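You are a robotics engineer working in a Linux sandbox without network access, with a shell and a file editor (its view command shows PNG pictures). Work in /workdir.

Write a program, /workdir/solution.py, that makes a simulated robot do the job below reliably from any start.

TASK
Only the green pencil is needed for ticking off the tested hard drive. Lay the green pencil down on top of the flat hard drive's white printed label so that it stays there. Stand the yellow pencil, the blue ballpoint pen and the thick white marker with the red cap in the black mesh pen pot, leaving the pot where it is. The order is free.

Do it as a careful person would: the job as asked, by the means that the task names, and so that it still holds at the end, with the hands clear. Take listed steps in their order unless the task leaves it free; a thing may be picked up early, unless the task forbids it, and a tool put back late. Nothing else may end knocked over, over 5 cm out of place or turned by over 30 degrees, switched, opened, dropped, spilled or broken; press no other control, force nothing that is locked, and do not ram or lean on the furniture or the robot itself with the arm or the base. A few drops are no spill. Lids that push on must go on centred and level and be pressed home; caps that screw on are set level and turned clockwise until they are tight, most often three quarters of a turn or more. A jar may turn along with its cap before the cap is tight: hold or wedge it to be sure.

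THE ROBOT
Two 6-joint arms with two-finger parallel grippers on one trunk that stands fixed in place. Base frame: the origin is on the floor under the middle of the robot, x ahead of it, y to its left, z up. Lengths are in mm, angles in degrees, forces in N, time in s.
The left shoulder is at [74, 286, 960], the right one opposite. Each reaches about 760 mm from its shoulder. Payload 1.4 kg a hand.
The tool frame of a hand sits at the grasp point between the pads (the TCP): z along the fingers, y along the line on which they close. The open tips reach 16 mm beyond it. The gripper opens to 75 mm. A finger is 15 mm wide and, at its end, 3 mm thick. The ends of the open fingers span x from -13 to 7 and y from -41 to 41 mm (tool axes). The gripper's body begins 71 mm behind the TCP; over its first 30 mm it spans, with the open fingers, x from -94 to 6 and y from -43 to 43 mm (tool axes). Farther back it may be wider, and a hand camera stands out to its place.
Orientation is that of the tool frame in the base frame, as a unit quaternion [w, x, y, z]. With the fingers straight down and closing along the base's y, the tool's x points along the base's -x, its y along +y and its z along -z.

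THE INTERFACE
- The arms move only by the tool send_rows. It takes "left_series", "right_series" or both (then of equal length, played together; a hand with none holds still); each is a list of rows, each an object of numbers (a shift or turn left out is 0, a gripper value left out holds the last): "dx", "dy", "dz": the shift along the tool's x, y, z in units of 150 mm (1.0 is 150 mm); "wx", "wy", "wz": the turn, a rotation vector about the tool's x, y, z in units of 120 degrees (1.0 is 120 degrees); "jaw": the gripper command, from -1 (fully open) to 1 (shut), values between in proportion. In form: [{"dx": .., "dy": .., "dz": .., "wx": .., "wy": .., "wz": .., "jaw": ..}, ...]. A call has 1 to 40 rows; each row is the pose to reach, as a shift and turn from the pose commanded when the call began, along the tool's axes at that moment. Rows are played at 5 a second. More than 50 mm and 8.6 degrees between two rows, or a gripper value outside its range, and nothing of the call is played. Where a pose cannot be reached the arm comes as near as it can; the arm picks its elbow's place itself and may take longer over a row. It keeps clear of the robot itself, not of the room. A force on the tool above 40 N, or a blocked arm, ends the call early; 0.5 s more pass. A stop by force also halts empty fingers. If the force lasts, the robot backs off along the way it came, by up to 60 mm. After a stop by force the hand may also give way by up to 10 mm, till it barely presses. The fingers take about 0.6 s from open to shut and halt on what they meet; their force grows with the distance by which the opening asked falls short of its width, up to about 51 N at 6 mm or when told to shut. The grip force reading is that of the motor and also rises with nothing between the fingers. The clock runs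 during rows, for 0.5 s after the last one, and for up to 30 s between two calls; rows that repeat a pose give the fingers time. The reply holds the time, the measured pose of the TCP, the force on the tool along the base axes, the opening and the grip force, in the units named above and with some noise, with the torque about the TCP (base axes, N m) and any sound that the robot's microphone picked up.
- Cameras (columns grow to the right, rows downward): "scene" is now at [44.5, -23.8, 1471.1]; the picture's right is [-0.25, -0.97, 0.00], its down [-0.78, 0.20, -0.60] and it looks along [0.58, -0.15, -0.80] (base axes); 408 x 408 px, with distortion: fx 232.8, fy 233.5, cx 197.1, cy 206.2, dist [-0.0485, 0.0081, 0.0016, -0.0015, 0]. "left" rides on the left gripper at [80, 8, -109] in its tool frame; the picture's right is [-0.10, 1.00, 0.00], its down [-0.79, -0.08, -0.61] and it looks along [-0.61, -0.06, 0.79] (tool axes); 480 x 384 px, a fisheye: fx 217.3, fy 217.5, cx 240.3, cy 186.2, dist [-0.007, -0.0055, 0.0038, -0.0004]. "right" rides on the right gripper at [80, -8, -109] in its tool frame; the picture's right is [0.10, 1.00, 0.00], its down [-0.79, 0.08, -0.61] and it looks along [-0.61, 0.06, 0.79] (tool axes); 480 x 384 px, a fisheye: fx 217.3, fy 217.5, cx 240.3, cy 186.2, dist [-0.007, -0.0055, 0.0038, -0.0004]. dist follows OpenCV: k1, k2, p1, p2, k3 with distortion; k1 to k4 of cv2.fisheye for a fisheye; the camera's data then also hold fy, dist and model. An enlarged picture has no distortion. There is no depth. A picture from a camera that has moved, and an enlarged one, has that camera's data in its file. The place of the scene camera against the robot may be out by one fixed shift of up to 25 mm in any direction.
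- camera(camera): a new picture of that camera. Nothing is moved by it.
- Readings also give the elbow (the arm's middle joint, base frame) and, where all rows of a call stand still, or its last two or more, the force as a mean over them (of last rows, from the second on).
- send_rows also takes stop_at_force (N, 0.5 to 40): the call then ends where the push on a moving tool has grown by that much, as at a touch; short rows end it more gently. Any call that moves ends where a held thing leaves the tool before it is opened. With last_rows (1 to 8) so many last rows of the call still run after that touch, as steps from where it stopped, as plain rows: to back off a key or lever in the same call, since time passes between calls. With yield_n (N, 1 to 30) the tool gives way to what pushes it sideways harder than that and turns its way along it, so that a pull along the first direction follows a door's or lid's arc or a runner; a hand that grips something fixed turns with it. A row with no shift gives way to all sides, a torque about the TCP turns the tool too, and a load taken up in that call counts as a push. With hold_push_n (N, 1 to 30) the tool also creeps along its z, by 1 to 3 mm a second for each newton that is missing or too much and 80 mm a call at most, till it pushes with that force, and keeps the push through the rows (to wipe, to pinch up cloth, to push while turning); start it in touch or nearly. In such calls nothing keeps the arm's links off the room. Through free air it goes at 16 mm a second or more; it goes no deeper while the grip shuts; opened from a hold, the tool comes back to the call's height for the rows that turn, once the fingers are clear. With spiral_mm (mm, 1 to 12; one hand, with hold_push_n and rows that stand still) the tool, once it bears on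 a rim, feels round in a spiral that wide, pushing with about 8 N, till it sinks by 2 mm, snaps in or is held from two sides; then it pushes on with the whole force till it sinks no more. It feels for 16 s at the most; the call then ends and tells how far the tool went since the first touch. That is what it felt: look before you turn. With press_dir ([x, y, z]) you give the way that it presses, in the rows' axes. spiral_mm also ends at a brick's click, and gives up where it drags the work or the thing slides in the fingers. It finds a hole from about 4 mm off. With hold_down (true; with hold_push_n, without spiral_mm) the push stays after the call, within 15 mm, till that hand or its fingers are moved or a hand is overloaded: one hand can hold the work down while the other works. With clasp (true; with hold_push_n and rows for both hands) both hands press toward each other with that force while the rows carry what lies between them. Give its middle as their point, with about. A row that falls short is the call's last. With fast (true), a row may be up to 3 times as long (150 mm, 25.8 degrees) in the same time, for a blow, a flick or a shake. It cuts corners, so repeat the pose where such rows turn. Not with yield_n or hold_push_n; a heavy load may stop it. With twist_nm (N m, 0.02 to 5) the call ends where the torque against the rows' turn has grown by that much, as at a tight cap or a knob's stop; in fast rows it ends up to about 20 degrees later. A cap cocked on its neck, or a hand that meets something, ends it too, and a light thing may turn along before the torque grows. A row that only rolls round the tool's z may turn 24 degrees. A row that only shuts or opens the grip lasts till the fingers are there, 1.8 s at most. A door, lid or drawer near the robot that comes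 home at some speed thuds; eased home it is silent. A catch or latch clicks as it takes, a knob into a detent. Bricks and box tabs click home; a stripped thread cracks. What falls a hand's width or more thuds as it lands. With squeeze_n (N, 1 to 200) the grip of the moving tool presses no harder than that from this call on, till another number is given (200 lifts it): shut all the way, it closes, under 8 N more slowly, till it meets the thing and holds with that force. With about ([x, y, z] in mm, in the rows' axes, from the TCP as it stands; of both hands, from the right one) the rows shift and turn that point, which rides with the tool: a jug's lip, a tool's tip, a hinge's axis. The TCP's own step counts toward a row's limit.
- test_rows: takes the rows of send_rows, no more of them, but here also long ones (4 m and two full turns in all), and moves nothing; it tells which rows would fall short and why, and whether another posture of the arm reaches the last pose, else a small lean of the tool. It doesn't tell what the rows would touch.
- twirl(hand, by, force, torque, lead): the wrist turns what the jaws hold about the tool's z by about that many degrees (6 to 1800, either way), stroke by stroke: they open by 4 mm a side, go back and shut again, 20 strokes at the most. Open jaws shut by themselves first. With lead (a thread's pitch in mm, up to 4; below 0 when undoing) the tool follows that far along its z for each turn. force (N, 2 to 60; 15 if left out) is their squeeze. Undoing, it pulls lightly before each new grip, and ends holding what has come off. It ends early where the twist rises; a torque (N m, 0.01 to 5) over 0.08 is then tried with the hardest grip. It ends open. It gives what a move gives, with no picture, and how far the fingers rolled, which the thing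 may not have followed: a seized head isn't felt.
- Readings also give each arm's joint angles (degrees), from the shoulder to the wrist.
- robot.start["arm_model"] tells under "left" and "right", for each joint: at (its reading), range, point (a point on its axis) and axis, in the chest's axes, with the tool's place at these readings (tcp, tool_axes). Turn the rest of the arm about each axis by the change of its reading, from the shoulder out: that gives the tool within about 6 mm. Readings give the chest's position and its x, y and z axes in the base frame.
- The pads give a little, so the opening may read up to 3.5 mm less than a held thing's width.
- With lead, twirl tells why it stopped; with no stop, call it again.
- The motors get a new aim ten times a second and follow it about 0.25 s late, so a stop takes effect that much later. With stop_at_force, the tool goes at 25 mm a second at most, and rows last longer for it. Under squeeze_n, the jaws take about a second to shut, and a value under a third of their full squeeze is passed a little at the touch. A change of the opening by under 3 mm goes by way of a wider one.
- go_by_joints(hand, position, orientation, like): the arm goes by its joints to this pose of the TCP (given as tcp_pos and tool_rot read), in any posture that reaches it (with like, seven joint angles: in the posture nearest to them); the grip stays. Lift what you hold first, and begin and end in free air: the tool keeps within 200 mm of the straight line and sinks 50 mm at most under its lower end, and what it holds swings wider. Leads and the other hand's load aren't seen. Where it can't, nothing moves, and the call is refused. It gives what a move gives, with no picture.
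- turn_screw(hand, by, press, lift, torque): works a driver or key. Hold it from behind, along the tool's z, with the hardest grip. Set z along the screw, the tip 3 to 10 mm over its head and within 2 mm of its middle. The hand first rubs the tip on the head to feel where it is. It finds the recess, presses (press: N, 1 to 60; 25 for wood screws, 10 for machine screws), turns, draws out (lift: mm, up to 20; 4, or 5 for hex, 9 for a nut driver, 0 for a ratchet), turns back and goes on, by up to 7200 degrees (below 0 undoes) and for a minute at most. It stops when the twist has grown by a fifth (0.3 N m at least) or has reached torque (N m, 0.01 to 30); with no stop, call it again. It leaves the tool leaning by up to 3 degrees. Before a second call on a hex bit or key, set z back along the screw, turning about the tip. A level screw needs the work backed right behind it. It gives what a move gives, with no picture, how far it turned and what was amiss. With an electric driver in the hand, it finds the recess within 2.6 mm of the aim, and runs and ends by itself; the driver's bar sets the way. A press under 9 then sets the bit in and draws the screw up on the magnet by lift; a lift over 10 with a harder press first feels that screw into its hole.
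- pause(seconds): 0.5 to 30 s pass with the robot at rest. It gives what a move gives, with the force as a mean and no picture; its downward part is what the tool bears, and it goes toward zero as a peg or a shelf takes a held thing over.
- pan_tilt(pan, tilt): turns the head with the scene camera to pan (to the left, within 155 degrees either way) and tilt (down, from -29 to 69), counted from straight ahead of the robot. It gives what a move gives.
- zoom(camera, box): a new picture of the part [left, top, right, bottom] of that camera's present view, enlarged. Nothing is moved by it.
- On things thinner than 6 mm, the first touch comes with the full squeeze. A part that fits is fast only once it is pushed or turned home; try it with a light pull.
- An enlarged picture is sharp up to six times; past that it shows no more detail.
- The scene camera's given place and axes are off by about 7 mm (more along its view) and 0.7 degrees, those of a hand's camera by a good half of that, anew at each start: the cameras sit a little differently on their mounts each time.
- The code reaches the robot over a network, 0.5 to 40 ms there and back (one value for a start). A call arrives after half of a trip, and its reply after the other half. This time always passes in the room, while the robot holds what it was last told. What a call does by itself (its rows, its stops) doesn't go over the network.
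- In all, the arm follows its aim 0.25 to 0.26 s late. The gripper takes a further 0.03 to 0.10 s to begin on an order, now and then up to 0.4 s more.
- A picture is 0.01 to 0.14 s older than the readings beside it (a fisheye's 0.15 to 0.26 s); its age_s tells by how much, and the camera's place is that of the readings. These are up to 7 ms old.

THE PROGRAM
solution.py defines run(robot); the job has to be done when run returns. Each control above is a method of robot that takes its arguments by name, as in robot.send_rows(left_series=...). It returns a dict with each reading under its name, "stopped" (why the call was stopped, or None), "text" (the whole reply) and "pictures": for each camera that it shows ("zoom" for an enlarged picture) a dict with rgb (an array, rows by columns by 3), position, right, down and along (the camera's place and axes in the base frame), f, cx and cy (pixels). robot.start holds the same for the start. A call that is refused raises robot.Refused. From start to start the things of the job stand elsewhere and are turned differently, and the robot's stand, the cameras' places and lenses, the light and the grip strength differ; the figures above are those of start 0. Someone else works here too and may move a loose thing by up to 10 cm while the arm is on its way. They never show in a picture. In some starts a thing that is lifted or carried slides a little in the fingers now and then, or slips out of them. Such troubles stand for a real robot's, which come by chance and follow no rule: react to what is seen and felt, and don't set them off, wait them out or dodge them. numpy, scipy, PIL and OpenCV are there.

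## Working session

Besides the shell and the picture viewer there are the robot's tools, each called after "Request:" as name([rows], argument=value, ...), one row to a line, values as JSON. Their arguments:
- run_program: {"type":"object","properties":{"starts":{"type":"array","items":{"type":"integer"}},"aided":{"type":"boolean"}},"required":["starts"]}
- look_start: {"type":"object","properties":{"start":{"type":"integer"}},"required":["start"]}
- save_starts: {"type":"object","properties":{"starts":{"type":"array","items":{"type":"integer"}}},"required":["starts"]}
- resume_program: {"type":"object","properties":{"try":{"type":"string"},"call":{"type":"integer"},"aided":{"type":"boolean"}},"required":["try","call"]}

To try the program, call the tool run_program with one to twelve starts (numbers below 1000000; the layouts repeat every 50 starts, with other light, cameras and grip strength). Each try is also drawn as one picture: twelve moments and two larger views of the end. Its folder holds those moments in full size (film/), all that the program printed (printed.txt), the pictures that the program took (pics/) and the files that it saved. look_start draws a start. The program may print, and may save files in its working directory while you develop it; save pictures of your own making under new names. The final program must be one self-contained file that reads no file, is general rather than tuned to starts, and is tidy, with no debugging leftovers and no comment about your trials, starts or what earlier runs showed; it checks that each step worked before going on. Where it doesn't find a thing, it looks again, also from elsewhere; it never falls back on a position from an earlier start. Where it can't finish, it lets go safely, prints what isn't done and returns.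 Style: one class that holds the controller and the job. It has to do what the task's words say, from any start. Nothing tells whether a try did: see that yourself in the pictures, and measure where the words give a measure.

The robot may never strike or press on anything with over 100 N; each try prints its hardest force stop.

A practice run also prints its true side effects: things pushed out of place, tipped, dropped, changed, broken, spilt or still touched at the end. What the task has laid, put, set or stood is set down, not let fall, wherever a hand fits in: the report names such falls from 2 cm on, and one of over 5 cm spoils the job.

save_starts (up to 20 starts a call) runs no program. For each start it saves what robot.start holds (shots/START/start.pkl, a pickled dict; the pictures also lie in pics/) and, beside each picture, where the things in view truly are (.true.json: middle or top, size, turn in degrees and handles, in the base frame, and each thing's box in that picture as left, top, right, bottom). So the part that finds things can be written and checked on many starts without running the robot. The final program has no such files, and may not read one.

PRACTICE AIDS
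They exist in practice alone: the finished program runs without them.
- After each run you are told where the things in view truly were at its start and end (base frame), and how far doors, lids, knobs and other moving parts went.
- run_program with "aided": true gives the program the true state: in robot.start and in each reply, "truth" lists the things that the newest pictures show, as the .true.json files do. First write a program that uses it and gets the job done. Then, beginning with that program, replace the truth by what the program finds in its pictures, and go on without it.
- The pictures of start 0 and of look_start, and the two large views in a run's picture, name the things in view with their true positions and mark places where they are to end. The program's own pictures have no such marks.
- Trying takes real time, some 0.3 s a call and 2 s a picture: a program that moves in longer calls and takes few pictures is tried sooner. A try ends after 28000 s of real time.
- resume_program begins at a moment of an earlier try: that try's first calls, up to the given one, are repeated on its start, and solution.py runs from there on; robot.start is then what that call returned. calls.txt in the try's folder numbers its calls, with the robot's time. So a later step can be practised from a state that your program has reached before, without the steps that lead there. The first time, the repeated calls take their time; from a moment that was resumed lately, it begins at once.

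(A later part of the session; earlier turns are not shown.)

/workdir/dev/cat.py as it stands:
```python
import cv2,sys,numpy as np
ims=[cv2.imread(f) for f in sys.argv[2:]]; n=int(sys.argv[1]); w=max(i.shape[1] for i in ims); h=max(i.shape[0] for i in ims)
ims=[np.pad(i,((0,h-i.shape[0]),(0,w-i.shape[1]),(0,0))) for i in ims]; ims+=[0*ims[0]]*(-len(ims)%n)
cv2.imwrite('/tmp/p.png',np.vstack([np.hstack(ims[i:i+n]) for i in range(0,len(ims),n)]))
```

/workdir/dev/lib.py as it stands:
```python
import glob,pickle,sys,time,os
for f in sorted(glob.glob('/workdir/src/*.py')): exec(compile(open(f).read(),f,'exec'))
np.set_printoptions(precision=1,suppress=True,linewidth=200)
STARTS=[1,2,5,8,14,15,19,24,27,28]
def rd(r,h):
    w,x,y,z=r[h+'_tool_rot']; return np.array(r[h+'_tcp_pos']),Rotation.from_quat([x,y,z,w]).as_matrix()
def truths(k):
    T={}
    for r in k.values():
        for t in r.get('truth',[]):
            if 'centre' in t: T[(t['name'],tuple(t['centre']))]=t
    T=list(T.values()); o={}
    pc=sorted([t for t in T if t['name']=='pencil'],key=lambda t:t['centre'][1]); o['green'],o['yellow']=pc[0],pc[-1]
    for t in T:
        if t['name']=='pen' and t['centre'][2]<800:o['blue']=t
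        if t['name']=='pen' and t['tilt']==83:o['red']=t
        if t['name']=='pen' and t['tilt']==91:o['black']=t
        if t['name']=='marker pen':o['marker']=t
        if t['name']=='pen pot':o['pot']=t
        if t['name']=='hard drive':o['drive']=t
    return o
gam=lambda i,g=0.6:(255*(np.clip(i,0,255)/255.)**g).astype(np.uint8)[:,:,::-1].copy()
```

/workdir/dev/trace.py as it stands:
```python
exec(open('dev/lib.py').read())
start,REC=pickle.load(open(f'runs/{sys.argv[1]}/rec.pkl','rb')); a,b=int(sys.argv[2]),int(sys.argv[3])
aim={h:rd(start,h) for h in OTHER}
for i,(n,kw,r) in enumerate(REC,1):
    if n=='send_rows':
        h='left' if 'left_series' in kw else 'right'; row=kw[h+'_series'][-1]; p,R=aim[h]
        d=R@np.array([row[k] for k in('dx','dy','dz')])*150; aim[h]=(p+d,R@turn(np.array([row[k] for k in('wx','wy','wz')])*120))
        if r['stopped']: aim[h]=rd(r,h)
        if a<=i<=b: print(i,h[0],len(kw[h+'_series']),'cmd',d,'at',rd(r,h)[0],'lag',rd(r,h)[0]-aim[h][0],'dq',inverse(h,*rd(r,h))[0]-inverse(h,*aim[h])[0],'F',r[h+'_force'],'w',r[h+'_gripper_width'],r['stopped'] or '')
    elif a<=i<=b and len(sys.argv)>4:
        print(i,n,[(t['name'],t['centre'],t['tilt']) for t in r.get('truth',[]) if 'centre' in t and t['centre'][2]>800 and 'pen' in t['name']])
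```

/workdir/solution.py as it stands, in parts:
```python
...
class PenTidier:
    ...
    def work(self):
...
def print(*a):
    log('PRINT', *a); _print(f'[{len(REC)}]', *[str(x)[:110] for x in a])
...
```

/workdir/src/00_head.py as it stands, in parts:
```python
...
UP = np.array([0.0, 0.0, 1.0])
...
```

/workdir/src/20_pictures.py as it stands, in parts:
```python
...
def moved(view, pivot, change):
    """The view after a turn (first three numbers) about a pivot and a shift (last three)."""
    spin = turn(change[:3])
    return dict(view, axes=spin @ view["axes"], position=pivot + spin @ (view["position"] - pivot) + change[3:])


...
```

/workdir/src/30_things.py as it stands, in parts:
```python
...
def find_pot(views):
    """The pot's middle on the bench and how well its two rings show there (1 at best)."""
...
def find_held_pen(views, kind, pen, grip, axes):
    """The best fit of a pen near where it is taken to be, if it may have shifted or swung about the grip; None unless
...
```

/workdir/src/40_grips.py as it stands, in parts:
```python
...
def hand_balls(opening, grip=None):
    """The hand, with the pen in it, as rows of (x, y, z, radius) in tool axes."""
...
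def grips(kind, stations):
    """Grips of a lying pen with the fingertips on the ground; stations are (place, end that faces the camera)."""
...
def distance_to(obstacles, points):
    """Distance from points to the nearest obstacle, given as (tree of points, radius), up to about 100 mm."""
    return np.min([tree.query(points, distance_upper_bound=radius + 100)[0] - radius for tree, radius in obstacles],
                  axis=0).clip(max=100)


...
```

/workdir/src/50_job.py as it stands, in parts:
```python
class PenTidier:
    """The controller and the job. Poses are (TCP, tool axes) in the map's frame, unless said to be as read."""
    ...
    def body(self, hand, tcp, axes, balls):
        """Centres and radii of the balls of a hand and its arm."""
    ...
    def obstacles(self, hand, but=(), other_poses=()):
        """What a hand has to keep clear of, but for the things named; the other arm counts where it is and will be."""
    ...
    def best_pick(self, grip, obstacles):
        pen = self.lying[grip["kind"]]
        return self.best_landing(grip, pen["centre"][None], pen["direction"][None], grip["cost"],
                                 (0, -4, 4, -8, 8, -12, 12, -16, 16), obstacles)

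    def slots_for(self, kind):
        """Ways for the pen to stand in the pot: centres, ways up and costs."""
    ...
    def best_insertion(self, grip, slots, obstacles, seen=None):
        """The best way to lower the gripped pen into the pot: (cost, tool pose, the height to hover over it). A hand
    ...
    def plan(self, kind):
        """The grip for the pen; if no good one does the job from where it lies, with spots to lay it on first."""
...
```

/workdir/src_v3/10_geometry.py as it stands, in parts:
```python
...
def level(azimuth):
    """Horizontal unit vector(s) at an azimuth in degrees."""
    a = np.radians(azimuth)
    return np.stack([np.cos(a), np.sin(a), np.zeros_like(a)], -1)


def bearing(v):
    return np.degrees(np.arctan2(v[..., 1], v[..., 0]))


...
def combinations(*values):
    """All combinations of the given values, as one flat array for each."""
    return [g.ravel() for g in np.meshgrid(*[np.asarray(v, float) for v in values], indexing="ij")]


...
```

```bash
cd /workdir; grep -A8 "PLAN marker" runs/014_start6/log.txt | cut -c1-200 | head -3; grep "held marker\|release marker\|insertion\|standing" runs/014_start6/log.txt | cut -c1-220; echo; grep "held yellow\|release yellow\|insertion\|touch\|survey\|HELD" runs/014_start12/log.txt | tail -12 | cut -c1-200; ls runs/014_start6/dbg*{pot,held}* runs/014_start12/dbg*{pot,held}* runs/014_start4/dbg_27*
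```

```text
[151] PLAN marker left 1 pitch 10.0  3s
[154]   look left [-32.7   5.   -0.4   0.5   0.5   2.2] d [ 4.2 -2.   5.   1.5 -1.1  1.1]
[154]   seen marker 0.93 [ 0.3 -2.9  0. ] -0.3
[23] standing red 0.85 21@-161>33@-168 7deg err [-1  0 -1]; black 0.30 20@8>31@8 7deg err [ 0 -1  0]
[96]   insertion cost 0.5 gap 10 az -16 tilt 92 rise 160
[105]   insertion cost 1.1 gap 14 az -16 tilt 92 rise 160
[149] standing black 0.30 20@8>31@8 7deg err [ 0 -1  0]; red 0.84 21@-161>33@-168 7deg err [-1  0 -1]; blue 0.62 6@135>31@131 15deg err [-1  0  0]
[167]   insertion cost 4.8 gap 3 az 38 tilt 81 rise 160
[181] held marker 0.38 [0.43, -0.03, 0.48, 0.37] shift [  0.    0.3 -11.8] 5.2deg err [ 0 -1 -5]
[181]   insertion cost 10.1 gap -0 az 32 tilt 75 rise 160
[201]   release marker 20@-81>21@-84 1deg err [ 0 -2 -4]
[224] standing black 0.30 20@8>31@8 7deg err [ 0 -1  0]; red 0.81 21@-161>31@153 13deg err [-1  0 -1]; blue 0.43 6@135>31@131 15deg err [-2  0  0]; marker 0.60 20@-81>21@-84 1deg err [ 0  0 -3]
[245]   insertion cost 0.0 gap 15 az 74 tilt 84 rise 160
[254]   insertion cost 1.0 gap 24 az 74 tilt 84 rise 160
[297] standing black 0.30 20@8>31@8 7deg err [ 0 -1  0]; red 0.82 21@-161>31@153 13deg err [-1  0 -1]; blue 0.43 6@135>31@131 15deg err [-2  0  0]; marker 0.59 20@-81>21@-84 1deg err [ 0  0 -3]; yellow 0.58 19@70>32@74 8

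[181] touch [ 0.8 -1.5 -3.6] [-0.6 -0.5 -0.1] F [-1.5, 1.1, 1.9] lag 5.0
[197] survey lift -2 pot [570.3 -34.1 760. ] label 0.92 {'yellow': 0.76, 'green': 0.86} 4s
[224] touch [2.5 3.4 1.3] [ 1.6 -0.7  0.1] F [-1.0, -0.9, 2.6] lag 7.9
[226]   insertion cost 0.8 gap 13 az -16 tilt 74 rise 160
[235] held yellow 0.53 [0.31, 0.58] shift [-11.5  10.    9.6] 2.8deg err [0 9 8]
[235]   insertion cost 3.8 gap 8 az -10 tilt 76 rise 160
[252] touch [2.3 1.5 7.4] [ 0.4 -0.7  0.2] F [-1.1, -0.3, 2.2] lag 8.9
[252]   release yellow 21@-3>29@-7 5deg err [ 1 10  7]
[268] survey lift -2 pot [570.3 -34.1 760. ] label 0.92 {'green': 0.86} 4s
[291] touch [0.9 0.4 0.4] [-0.1 -0.4 -0.1] F [-0.4, -1.2, 3.5] lag 6.5
[308] touch [3.7 1.2 0.2] [ 0.4 -0.9  0.3] F [0.4, 0.4, 2.4] lag 9.0
[323] survey lift -2 pot [570.3 -34.1 760. ] label 0.58 {'green': 0.9} 4s
runs/014_start12/dbg_023_pot.jpg
runs/014_start12/dbg_094_held.jpg
runs/014_start12/dbg_136_pot.jpg
runs/014_start12/dbg_161_held.jpg
runs/014_start12/dbg_204_pot.jpg
runs/014_start12/dbg_235_held.jpg
runs/014_start12/dbg_275_pot.jpg
runs/014_start4/dbg_272_pot.jpg
runs/014_start4/dbg_277_look.jpg
runs/014_start6/dbg_023_pot.jpg
runs/014_start6/dbg_105_held.jpg
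runs/014_start6/dbg_149_pot.jpg
runs/014_start6/dbg_181_held.jpg
runs/014_start6/dbg_224_pot.jpg
runs/014_start6/dbg_254_held.jpg
runs/014_start6/dbg_297_pot.jpg
```

```bash
cd /workdir/runs; python ../dev/cat.py 1 014_start6/dbg_181_held.jpg 014_start6/dbg_224_pot.jpg 014_start12/dbg_235_held.jpg 014_start4/dbg_277_look.jpg; cd ..; python dev/trace.py 014_start4 275 290 | cut -c1-200
```

```text
275 l 21 cmd [  34.2 -374.9 -319.2] at [492.5  77.1 851. ] lag [ -8.7   2.7 -10.5] dq [ 0.1 -1.3  4.7 -2.3 -1.  -0.5] F [-4.9, 2.8, -0.6] w 74.7 
276 l 4 cmd [  2.   -0.3 -28.1] at [496.1  75.5 828.1] lag [-7.1  1.5 -5.2] dq [ 0.1 -1.2  3.4 -1.5 -1.  -0.4] F [0.9, 0.8, 3.3] w 74.7 
278 l 3 cmd [0. 0. 0.] at [494.7  76.6 823.3] lag [ -8.5   2.6 -10. ] dq [-0.1 -0.8  3.8 -1.7 -0.6 -0.1] F [-1.6, 1.4, 0.2] w 23.6 
279 l 3 cmd [ -1.6   6.  -11.3] at [492.8  82.  813.4] lag [-8.8  2.  -8.6] dq [ 0.1 -0.8  3.4 -1.4 -1.3  0.4] F [1.0, -0.5, 1.1] w 23.6 
280 l 3 cmd [  0.5   0.6 -15.3] at [494.9  80.9 800.4] lag [-7.2  0.3 -6.3] dq [-0.1 -0.5  2.3 -0.9 -1.1  0.1] F [2.1, 0.6, 1.0] w 23.6 
281 l 3 cmd [ -1.6   1.7 -15.4] at [494.1  82.1 785.1] lag [-6.4 -0.2 -6.2] dq [-0.1 -0.5  2.2 -1.1 -0.8 -0.1] F [-9.6, 6.3, 1.8] w 23.6 
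282 l 2 cmd [ 0.1 -0.  -2.5] at [495.1  81.6 785. ] lag [-5.5 -0.7 -3.8] dq [-0.1 -0.5  1.7 -0.7 -0.8 -0.2] F [-5.0, 3.2, 3.0] w 23.6 
283 l 2 cmd [ 0.1 -0.  -2.5] at [495.6  81.5 784.7] lag [-5.  -0.8 -1.6] dq [-0.1 -0.6  1.5 -0.5 -0.7 -0.2] F [-3.8, 1.5, 4.8] w 23.6 
284 l 2 cmd [ 0.1 -0.  -2.5] at [496.6  81.2 784.4] lag [-4.1 -1.   0.6] dq [-0.1 -0.8  1.3 -0.4 -0.7 -0.1] F [-5.8, 2.9, 3.3] w 23.6 
285 l 2 cmd [ 0.1 -0.  -2.5] at [497.7  80.1 783.5] lag [-3.1 -2.1  2.2] dq [-0.2 -0.9  1.2 -0.4 -0.5 -0.3] F [-3.1, 2.1, 3.6] w 23.6 
286 l 2 cmd [-0.2  0.   7.4] at [498.5  80.9 783.7] lag [-2.1 -1.4 -5. ] dq [-0.1 -0.2  1.5 -1.4 -0.5 -0.2] F [-4.7, 2.7, 1.5] w 23.6 
287 l 3 cmd [0. 0. 0.] at [495.4  83.  781.9] lag [-5.2  0.7 -6.8] dq [-0.2 -0.4  2.4 -1.5 -0.2 -0.1] F [-1.3, 0.6, 1.0] w 0.0 
288 l 3 cmd [0. 0. 0.] at [493.1  84.1 779.2] lag [-7.5  1.8 -9.5] dq [-0.2  0.1  2.1 -0.9 -0.3 -0. ] F [-2.2, 1.6, 0.1] w 23.9 
289 l 8 cmd [-2.4  0.5 80.3] at [488.6  87.1 845.1] lag [ -9.5   4.4 -23.9] dq [-0.   1.1  3.4 -1.5 -0.3  0.1] F [-1.0, 0.6, -2.4] w 23.9 
```

View /tmp/p.png

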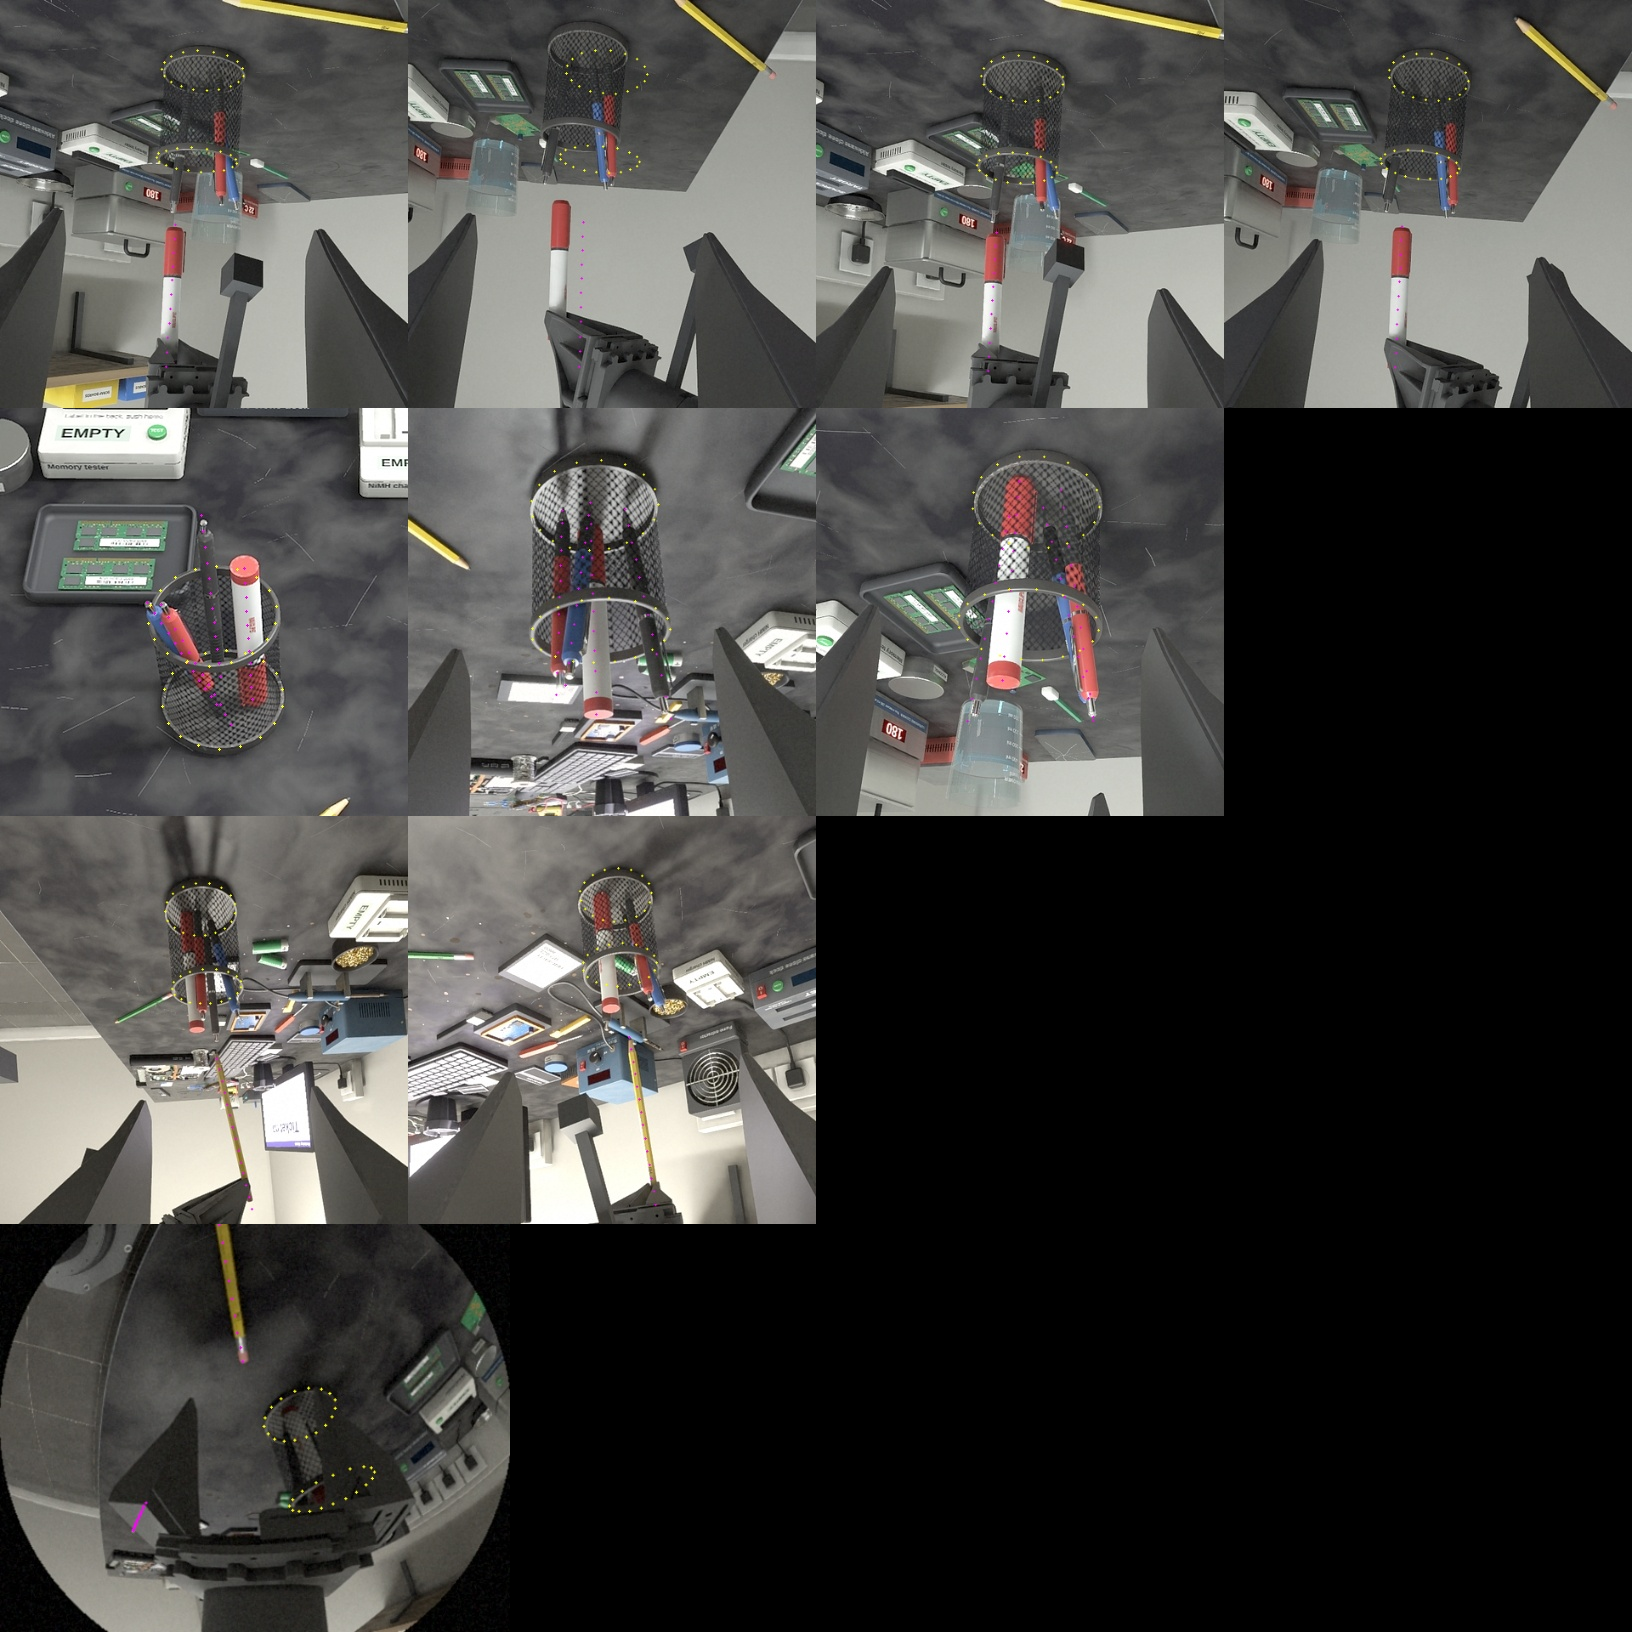

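```bash
cd /workdir; cat dev/mk_heldset.py dev/t_held.py; ls dev/*.pkl /tmp/*.pkl 2>/dev/null
```

```text
import pickle,sys,os,numpy as np
out=[]
for run in sys.argv[1:]:
    g={}; src=open(f'/workdir/runs/{run}/solution.py').read().split('# ---- development hooks')[0]; exec(compile(src,'sol','exec'),g)
    start,REC=pickle.load(open(f'/workdir/runs/{run}/rec.pkl','rb'))
    class Stop(BaseException): pass
    class R:
        Refused=KeyError; i=0
        def __getattr__(s,name):
            def f(**kw):
                if s.i>=len(REC) or REC[s.i][0]!=name: raise Stop()
                s.i+=1; return REC[s.i-1][2]
            return f
    r=R(); r.start=start; j=g['PenTidier'](r); f0=g['find_held_pen']
    def f(views,kind,pen,grip,axes):
        res=f0(views,kind,pen,grip,axes)
        truth=[t for k in range(r.i-4,r.i) for t in REC[k][2].get('truth',[])]
        out.append(dict(run=run,i=r.i,views=[{k:v for k,v in w.items() if k!='colours'} for w in views],kind=kind,pen=dict(pen),grip=grip,axes=axes,pot=j.pot,truth=truth,res=res)); return res
    g['find_held_pen']=f; g['print']=lambda *a:None
    try: j.work()
    except Stop: pass
    print(run,r.i,len(REC),len(out))
pickle.dump(out,open('/workdir/dev/heldset.pkl','wb'))
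exec(open('dev/lib.py').read())
src=open('src/30_things.py').read(); a=src.index('def find_held_pen'); b=src.index('def find_front_edge')
exec(src[a:b].replace('        return None\n','        print("  NONE",end="")\n').replace('score=value)','score=value,x=x,shown=shown(x,4.0),col=[pen_score([v],kind,*place(x)) for v in views])'))
NAME = dict(marker='marker pen', blue='pen', yellow='pencil')
for d in pickle.load(open('dev/heldset.pkl','rb')):
    t0=time.time(); r=find_held_pen(d['views'],d['kind'],d['pen'],d['grip'],d['axes']); dt=time.time()-t0
    pot=[t for t in d['truth'] if t['name']=='pen pot'][-1]; off=np.array(pot['centre'])-d['pot']-49*UP
    T=[t for t in d['truth'] if t['name']==NAME[d['kind']] and t['centre'][2]>900]
    e=lambda r:(r['centre']+off-T[-1]['centre']) if T else None
    print(d['run'][9:],d['i'],d['kind'],'x',r['x'],'shown',(r['shown']*100).round(),'col',(np.array(r['col'])*100).round(),'err',e(r),'old',e(d['res']),f'{dt:.1f}s')
dev/heldset.pkl
dev/maps.pkl
dev/potset.pkl
dev/survey.pkl
```

```bash
cd /workdir; cat > dev/mk_viewset.py <<'E'
# all close_views of runs (held checks and pot checks) and the state at each plan -> dev/sets/RUN.pkl
import pickle,sys,os,copy,numpy as np
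os.makedirs('/workdir/dev/sets',exist_ok=True)
for run in sys.argv[1:]:
    out=[]
    g={}; src=open(f'/workdir/runs/{run}/solution.py').read().split('# ---- development hooks')[0]; exec(compile(src,'sol','exec'),g)
    start,REC=pickle.load(open(f'/workdir/runs/{run}/rec.pkl','rb'))
    class Stop(BaseException): pass
    class R:
        Refused=KeyError; i=0
        def __getattr__(s,name):
            def f(**kw):
                if s.i>=len(REC) or REC[s.i][0]!=name: raise Stop()
                s.i+=1; return REC[s.i-1][2]
            return f
    r=R(); r.start=start; j=g['PenTidier'](r); f0=g['find_held_pen']; cv=j.close_views; pl=j.plan
    def state(): return copy.deepcopy({k:v for k,v in j.__dict__.items() if k not in('robot','map','bench','close_views','plan','scene','now')})|dict(now={k:v for k,v in j.now.items() if k!='pictures'},scene=dict(position=j.scene['position']),map=1)
    def c(points,*a):
        views=cv(points,*a); truth=[t for k in range(r.i-8,r.i) for t in REC[k][2].get('truth',[])]
        out.append(dict(what='pot',run=run,i=r.i,views=[{k:v for k,v in w.items() if k!='colours'} for w in views],pot=j.pot,truth=truth,state=state())); return views
    def f(views,kind,pen,grip,axes):
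        res=f0(views,kind,pen,grip,axes); out[-1].update(what='held',kind=kind,pen=dict(pen),grip=grip,axes=axes,res=res); return res
    def p(kind):
        out.append(dict(what='plan',run=run,i=r.i,kind=kind,state=state())); return pl(kind)
    g['find_held_pen']=f; g['print']=lambda *a:None; j.close_views=c; j.plan=p
    try: j.work()
    except Stop: pass
    print(run,r.i,len(REC),len(out),flush=True)
    pickle.dump(out,open(f'/workdir/dev/sets/{run}.pkl','wb'))
E
rm -f dev/maps.pkl; (python dev/mk_viewset.py 014_start{6,12,1,3,5,8} & python dev/mk_viewset.py 014_start{4,9,13,50,68}; wait)
```

```text
014_start6 352 352 12
014_start4 443 443 16
014_start12 323 323 12
014_start9 283 283 11
014_start1 323 323 12
014_start13 320 320 12
014_start3 280 280 11
014_start50 339 339 12
014_start5 336 336 12
014_start68 385 385 13
014_start8 277 277 11
```

```bash
cd /workdir; cat > /tmp/a.py <<'E'
exec(open('dev/lib.py').read())
for f in sorted(glob.glob('dev/sets/*.pkl'))[int(sys.argv[1])::2]:
    for d in pickle.load(open(f,'rb')):
        if d['what']=='plan': continue
        o=[]
        for v in d['views']:
            p,s=find_pot([v]); sight=level(bearing(d['pot']-v['position'])); e=p-d['pot']
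            o.append(f"{e@np.cross(UP,sight):.1f}/{e@sight:.0f}({s:.2f})")
        print(d['run'][9:],d['i'],d['what'],*o,flush=True)
E
(python /tmp/a.py 0 > /tmp/o0 & python /tmp/a.py 1 > /tmp/o1; wait); cat /tmp/o0 /tmp/o1 | paste - - | cut -c1-170
```

```text
1 23 pot -0.4/0(0.70) 1.2/7(0.67) -1.2/2(0.64)	1 50 held -0.6/0(0.69) -0.4/6(0.74) -0.5/5(0.75)
1 91 pot -0.5/0(0.66) -1.0/3(0.63) 0.8/2(0.60)	1 163 held 0.2/3(0.59) -1.5/5(0.65)
1 204 pot -0.6/0(0.66) -0.8/3(0.59) 0.5/2(0.57)	1 232 held -0.8/-0(0.66) 0.4/0(0.62) -0.5/0(0.53)
1 276 pot -0.7/-0(0.63) -0.9/3(0.54) -1.3/-6(0.47)	13 23 pot -0.2/0(0.78) -1.2/3(0.69) 0.3/3(0.65)
13 51 held -0.1/-0(0.77) 0.3/4(0.64) -0.5/1(0.68)	13 92 pot 0.1/0(0.71) -1.1/3(0.64) -0.1/4(0.63)
13 164 held 0.0/0(0.71) -1.1/2(0.69) -1.2/4(0.65)	13 206 pot 0.0/0(0.66) -0.7/3(0.56) 0.8/3(0.57)
13 233 held -0.1/0(0.64) -0.3/4(0.56) -0.2/4(0.55)	13 273 pot -0.1/0(0.61) -0.6/1(0.53) 0.2/3(0.53)
4 23 pot 0.0/-0(0.77) 2.0/-0(0.68) 0.5/1(0.65)	4 55 held -0.1/-0(0.72) -0.9/7(0.72) 0.1/0(0.66)
4 99 pot -0.1/-0(0.73) -0.8/0(0.66) 0.3/2(0.60)	4 126 held 0.0/0(0.71) 0.6/3(0.63) -0.5/3(0.64)
4 227 held -0.1/0(0.69) 1.0/1(0.59) 0.8/4(0.61)	4 272 pot -0.1/-0(0.69) -1.4/1(0.54) 0.6/1(0.56)
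4 312 pot -0.1/-0(0.69) -0.4/1(0.54) -0.2/1(0.55)	4 342 held 0.4/1(0.59) -1.2/4(0.53)
4 351 held 0.2/1(0.67) -0.4/2(0.56) -1.0/5(0.53)	4 394 pot 0.2/0(0.64) 2.0/-7(0.38) -0.4/1(0.54)
50 23 pot 0.1/-0(0.68) -0.9/1(0.78) 1.6/1(0.67)	50 49 held -1.6/-0(0.78) 0.2/0(0.71)
50 92 pot -0.0/-0(0.60) 4.7/-9(0.61) 2.5/1(0.60)	50 174 held 1.6/2(0.59) 2.7/4(0.63) -0.2/-1(0.62)
50 217 pot -0.1/-0(0.56) -1.2/0(0.62) 1.7/1(0.58)	50 249 held 3.0/1(0.61) -0.7/4(0.62)
50 291 pot -0.3/-0(0.52) -1.7/1(0.61) 1.6/-0(0.55)	68 23 pot 0.1/-0(0.68) -1.5/1(0.70) 1.8/1(0.68)
68 98 held 0.0/0(0.68) 2.2/3(0.66) 1.4/-0(0.68)	68 142 pot -0.2/0(0.67) -1.0/3(0.62) 1.1/2(0.60)
68 219 held 0.2/4(0.62) 1.2/3(0.58) -0.4/3(0.62)	68 261 pot -0.1/0(0.65) -1.2/1(0.52) 1.3/1(0.59)
68 293 held -0.4/0(0.63) 1.8/2(0.56) -0.1/-0(0.55)	68 336 pot -0.3/-0(0.62) -1.4/3(0.56) 0.7/1(0.58)
9 23 pot -0.1/0(0.72) -0.1/-0(0.70) -0.1/1(0.64)	9 51 held -0.1/0(0.72) -0.9/8(0.66) -6.7/152(0.43)
9 93 pot -0.4/0(0.68) -0.1/1(0.68) -0.5/1(0.59)	9 121 held -0.5/0(0.68) -0.4/3(0.70) 0.0/5(0.60)
9 163 pot -0.0/0(0.64) 0.5/1(0.57) 0.1/0(0.55)	9 189 held -0.0/1(0.63) 0.7/2(0.52) 0.7/1(0.61)
9 232 pot -0.2/0(0.61) -0.2/1(0.58) -0.3/1(0.50)	12 23 pot 0.0/0(0.69) -1.1/2(0.67) 1.4/2(0.66)
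12 94 held -0.1/0(0.70) 1.0/1(0.68) -1.1/-1(0.65)	12 136 pot 0.7/1(0.60) -0.2/1(0.60) 0.6/2(0.59)
12 161 held 0.9/2(0.60) -0.1/1(0.62)	12 204 pot 0.8/0(0.57) -0.2/2(0.54) -0.8/1(0.56)
12 235 held -0.2/3(0.58) 1.7/11(0.39)	12 275 pot 0.9/3(0.55) 1.9/3(0.48) -1.5/3(0.50)
3 23 pot 0.6/0(0.70) -0.5/2(0.73) 1.0/1(0.66)	3 50 held -0.2/-0(0.66) 2.1/2(0.69) -0.1/1(0.69)
3 93 pot 0.4/0(0.69) -0.7/1(0.66) 1.3/3(0.63)	3 120 held -0.0/0(0.68) 1.4/-0(0.68) 1.2/2(0.63)
3 163 pot 0.6/1(0.66) -0.7/1(0.60) 1.3/2(0.56)	3 189 held 1.5/3(0.55) 1.1/3(0.58)
3 232 pot 0.3/0(0.64) -0.6/1(0.59) 1.4/2(0.53)	5 23 pot 0.0/-0(0.69) -0.8/0(0.60) -0.1/1(0.62)
5 51 held 0.0/0(0.68) 0.4/4(0.63) -0.1/3(0.57)	5 95 pot -0.1/-0(0.66) -0.2/3(0.60) -0.3/1(0.59)
5 123 held 0.1/1(0.66) -1.7/6(0.57) -0.2/4(0.58)	5 165 pot 0.0/-0(0.65) -1.4/-2(0.50) 0.2/3(0.52)
5 242 held -0.9/3(0.50) 0.7/3(0.55)	5 286 pot -0.1/0(0.60) -1.9/-2(0.48) -3.5/-9(0.52)
6 23 pot -0.1/-0(0.68) -0.4/-0(0.70) 1.9/2(0.62)	6 105 held -0.3/-1(0.45) 1.9/-15(0.56) 0.4/4(0.62)
6 149 pot 0.2/-1(0.62) -0.5/0(0.62) 1.7/2(0.60)	6 181 held 1.3/5(0.50) -17.9/-42(0.31) 0.7/4(0.55) 1.6/4(0.55)
6 224 pot -0.0/-1(0.54) -0.7/1(0.58) 1.3/0(0.55)	6 254 held 0.1/-0(0.53) -1.2/1(0.63) -1.5/2(0.52)
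6 297 pot -0.0/-1(0.51) -0.8/1(0.56) 1.1/-1(0.49)	8 23 pot 0.5/0(0.65) -0.7/1(0.73) 1.7/4(0.62)
8 49 held 0.4/0(0.64) 1.8/7(0.58) -0.1/-1(0.71)	8 88 pot 0.1/0(0.57) -1.1/2(0.68) 1.6/3(0.56)
8 118 held 1.3/3(0.61) 0.8/5(0.56) 4.6/-5(0.61) 0.4/4(0.59)	8 160 pot 0.3/0(0.53) -0.5/2(0.60) 0.9/2(0.55)
8 187 held 0.1/-0(0.54) 1.4/3(0.59) 1.2/2(0.58)	8 229 pot -0.0/0(0.49) -1.0/2(0.54) 0.4/2(0.53)
```

```bash
cd /workdir; cat > /tmp/a.py <<'E'
exec(open('dev/lib.py').read())
NAME = dict(marker='marker pen', blue='pen', yellow='pencil')
for f in sorted(glob.glob('dev/sets/*.pkl'))[int(sys.argv[1])::2]:
    for d in pickle.load(open(f,'rb')):
        if d['what']!='held': continue
        pot=[t for t in d['truth'] if t['name']=='pen pot']; T=[t for t in d['truth'] if t['name']==NAME[d['kind']] and t['centre'][2]>900]
        if not pot or not T: continue
        off=np.array(pot[-1]['centre'])-d['pot']-49*UP
        e=lambda r:'None' if r is None else str((r['centre']+off-T[-1]['centre']).round().astype(int))
        A,B=[],[]
        for v in d['views']:
            p,s=find_pot([v]); sight=level(bearing(d['pot']-v['position'])); x=p-d['pot']
            if abs(x@np.cross(UP,sight))<4 and -5<x@sight<8.5:
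                A.append(v); B.append(moved(v,v['position'],np.r_[0,0,bearing(d['pot']-v['position'])-bearing(p-v['position']),0,0,0]))
        g=lambda V:find_held_pen(V,d['kind'],d['pen'],d['grip'],d['axes']) if len(V)>1 else None
        print(d['run'][9:],d['i'],d['kind'],len(d['views']),len(A),e(d['res']),e(g(A)) if len(A)<len(d['views']) else '=',e(g(B)),flush=True)
E
(python /tmp/a.py 0 > /tmp/o0 & python /tmp/a.py 1 > /tmp/o1; wait); cat /tmp/o0 /tmp/o1 | paste - - | cut -c1-170
cat > /tmp/b.py <<'E'
exec(open('dev/lib.py').read())
def state(run,what,k):
    d=[d for d in pickle.load(open(f'dev/sets/{run}.pkl','rb')) if d['what']==what][k]; j=PenTidier.__new__(PenTidier); j.__dict__.update(d['state']); return j,d
j,d=state('014_start6','plan',2); print(d['i'],d['kind'],j.standing.keys()); kind='marker'
slots=j.slots_for(kind); i=np.argsort(slots[2])[:80:8]; print([(round(float(bearing(slots[0][k]-j.pot))),round(np.linalg.norm((slots[0][k]-j.pot)[:2])),round(slots[2][k],1)) for k in i])
for g in grips(kind,[(17,1)]):
    c,(p,R),rise=j.best_insertion(g,slots,j.obstacles(g['hand'],[kind])); print(g['hand'][0],np.degrees(np.arcsin(g['direction'][2])).round(),round(c,1),bearing(R[:,2]).round(),round(j.best_pick(g,j.obstacles(g['hand'],[kind]))[0],1),end=' | ')
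j,d=state('014_start4','plan',3); print('\n',d['i'],d['kind']); g=j.plan('yellow'); ob=j.obstacles(g['hand'],['yellow']); c,(p,R)=j.best_pick(g,ob); print(g['hand'],g['spots'] is None,c)
box=np.stack(combinations(np.linspace(-94,6,21),np.linspace(-43,43,19),[-71,-86,-101]),-1); b=hand_balls(23.6)
for rise in (0,8,35,70):
    C,r=j.body(g['hand'],p+rise*UP,R,b); gp=distance_to(ob,C)-r; print(rise,gp.min().round(),b[gp.argmin()] if gp.argmin()<len(b) else 'arm',distance_to(ob,p+rise*UP+box@R.T).min().round())
E
python /tmp/b.py
```

```text
1 50 blue 3 3 [ 1 -3  3] = [ 1 -3  3]	1 163 marker 2 2 [ 0 -2 -1] = [ 2  1 -1]
1 232 yellow 3 3 [-2 -2 -2] = [-1 -2 -2]	13 51 blue 3 3 [-1 -1  3] = [-1 -1  3]
13 164 marker 3 3 [-1  0  1] = [0 1 1]	13 233 yellow 3 3 [1 0 1] = [1 0 1]
4 55 blue 3 3 [ 1  1 -2] = [ 1  0 -3]	4 126 marker 3 3 [-1 -2 -1] = [ 0 -1  0]
4 227 marker 3 3 [ 2  2 -4] = [ 3  2 -5]	4 342 yellow 2 2 None = None
4 351 yellow 3 3 [ 1  0 -4] = [ 1  0 -4]	50 49 blue 2 2 [ 2 -3 -2] = [ 4 -4 -2]
50 174 marker 3 3 [-2 -4 -1] = [ 1 -2 -1]	50 249 yellow 2 2 [ 5 -3 -2] = [ 0  0 -3]
68 98 blue 3 3 [-3  0  1] = [0 1 0]	68 219 marker 3 3 [-1 -1  1] = [ 0 -1  1]
68 293 yellow 3 3 [-2 -1  0] = [ 0  0 -1]	9 51 blue 3 2 [10 -2 -6] [10 -2 -6] [ 11  -1 -10]
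9 121 marker 3 3 [ 0 -4 -4] = [ 0 -4 -4]	9 189 yellow 3 3 [ 1 -1 -4] = [ 1 -1 -4]
12 94 blue 3 3 [-2 -3  1] = [ 0 -2  1]	12 161 marker 2 2 [ 1  0 -3] = [ 2  1 -3]
12 235 yellow 2 1 [0 9 8] None None	3 50 blue 3 3 [ 3 -1 -3] = [ 1 -1 -1]
3 120 marker 3 3 [-1 -1 -3] = [ 1  0 -3]	3 189 yellow 2 2 [-3 -3 -2] = [-1 -3 -3]
5 51 blue 3 3 [ 1  1 -7] = [ 1  1 -8]	5 123 marker 3 3 [ 1  0 -5] = [ 0  0 -4]
5 242 yellow 2 2 [ 1  1 -5] = [-1  0 -6]	6 105 blue 3 2 [ 1 -2 -3] [0 0 5] [ 1 -4 -3]
6 181 marker 4 3 [ 0 -1 -5] [ 0 -1 -5] [ 2 -1 -5]	6 254 yellow 3 3 [ 1 -1 -3] = [ 2 -1 -4]
8 49 blue 3 3 [-2  0  3] = [-1  0  1]	8 118 marker 4 3 [1 1 0] [1 1 1] [3 2 0]
8 187 yellow 3 3 [-2  0  1] = [-1  0  0]	
151 marker dict_keys(['black', 'red', 'blue'])
[(-80, 20, np.float64(0.0)), (-104, 20, np.float64(4.8)), (-56, 15, np.float64(12.3)), (-96, 9, np.float64(19.0)), (-40, 9, np.float64(30.9)), (-120, 9, np.float64(68.6)), (-128, 15, np.float64(121.0)), (0, 9, np.float64(159.5)), (32, 9, np.float64(180.9)), (40, 20, np.float64(200.3))]
l -45.0 inf -129.0 3.4 | l -38.0 inf -129.0 2.3 | l -30.0 inf -129.0 1.4 | l -20.0 inf -130.0 0.6 | l -10.0 20.3 -70.0 0.2 | l 0.0 5.4 38.0 0.0 | l 10.0 4.7 38.0 0.2 | l 20.0 5.8 -22.0 1.0 | l 29.0 4.5 -21.0 2.4 | l 37.0 4.0 -21.0 13.6 | r -45.0 inf -129.0 inf | r -38.0 inf -129.0 inf | r -30.0 inf -129.0 inf | r -20.0 inf -10.0 inf | r -10.0 10.2 -16.0 inf | r 0.0 0.0 92.0 inf | r 10.0 0.2 92.0 inf | r 20.0 0.3 80.0 inf | r 29.0 0.4 68.0 inf | r 37.0 7.2 45.0 inf | 
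 274 yellow
left True 5.415347584908842
0 7.0 [-64.9  24.3 -54.   12.5] 8.0
8 7.0 [-64.9  24.3 -54.   12.5] 9.0
35 17.0 [-64.9  24.3 -54.   12.5] 14.0
70 28.0 [-64.9  24.3 -54.   12.5] 41.0
```

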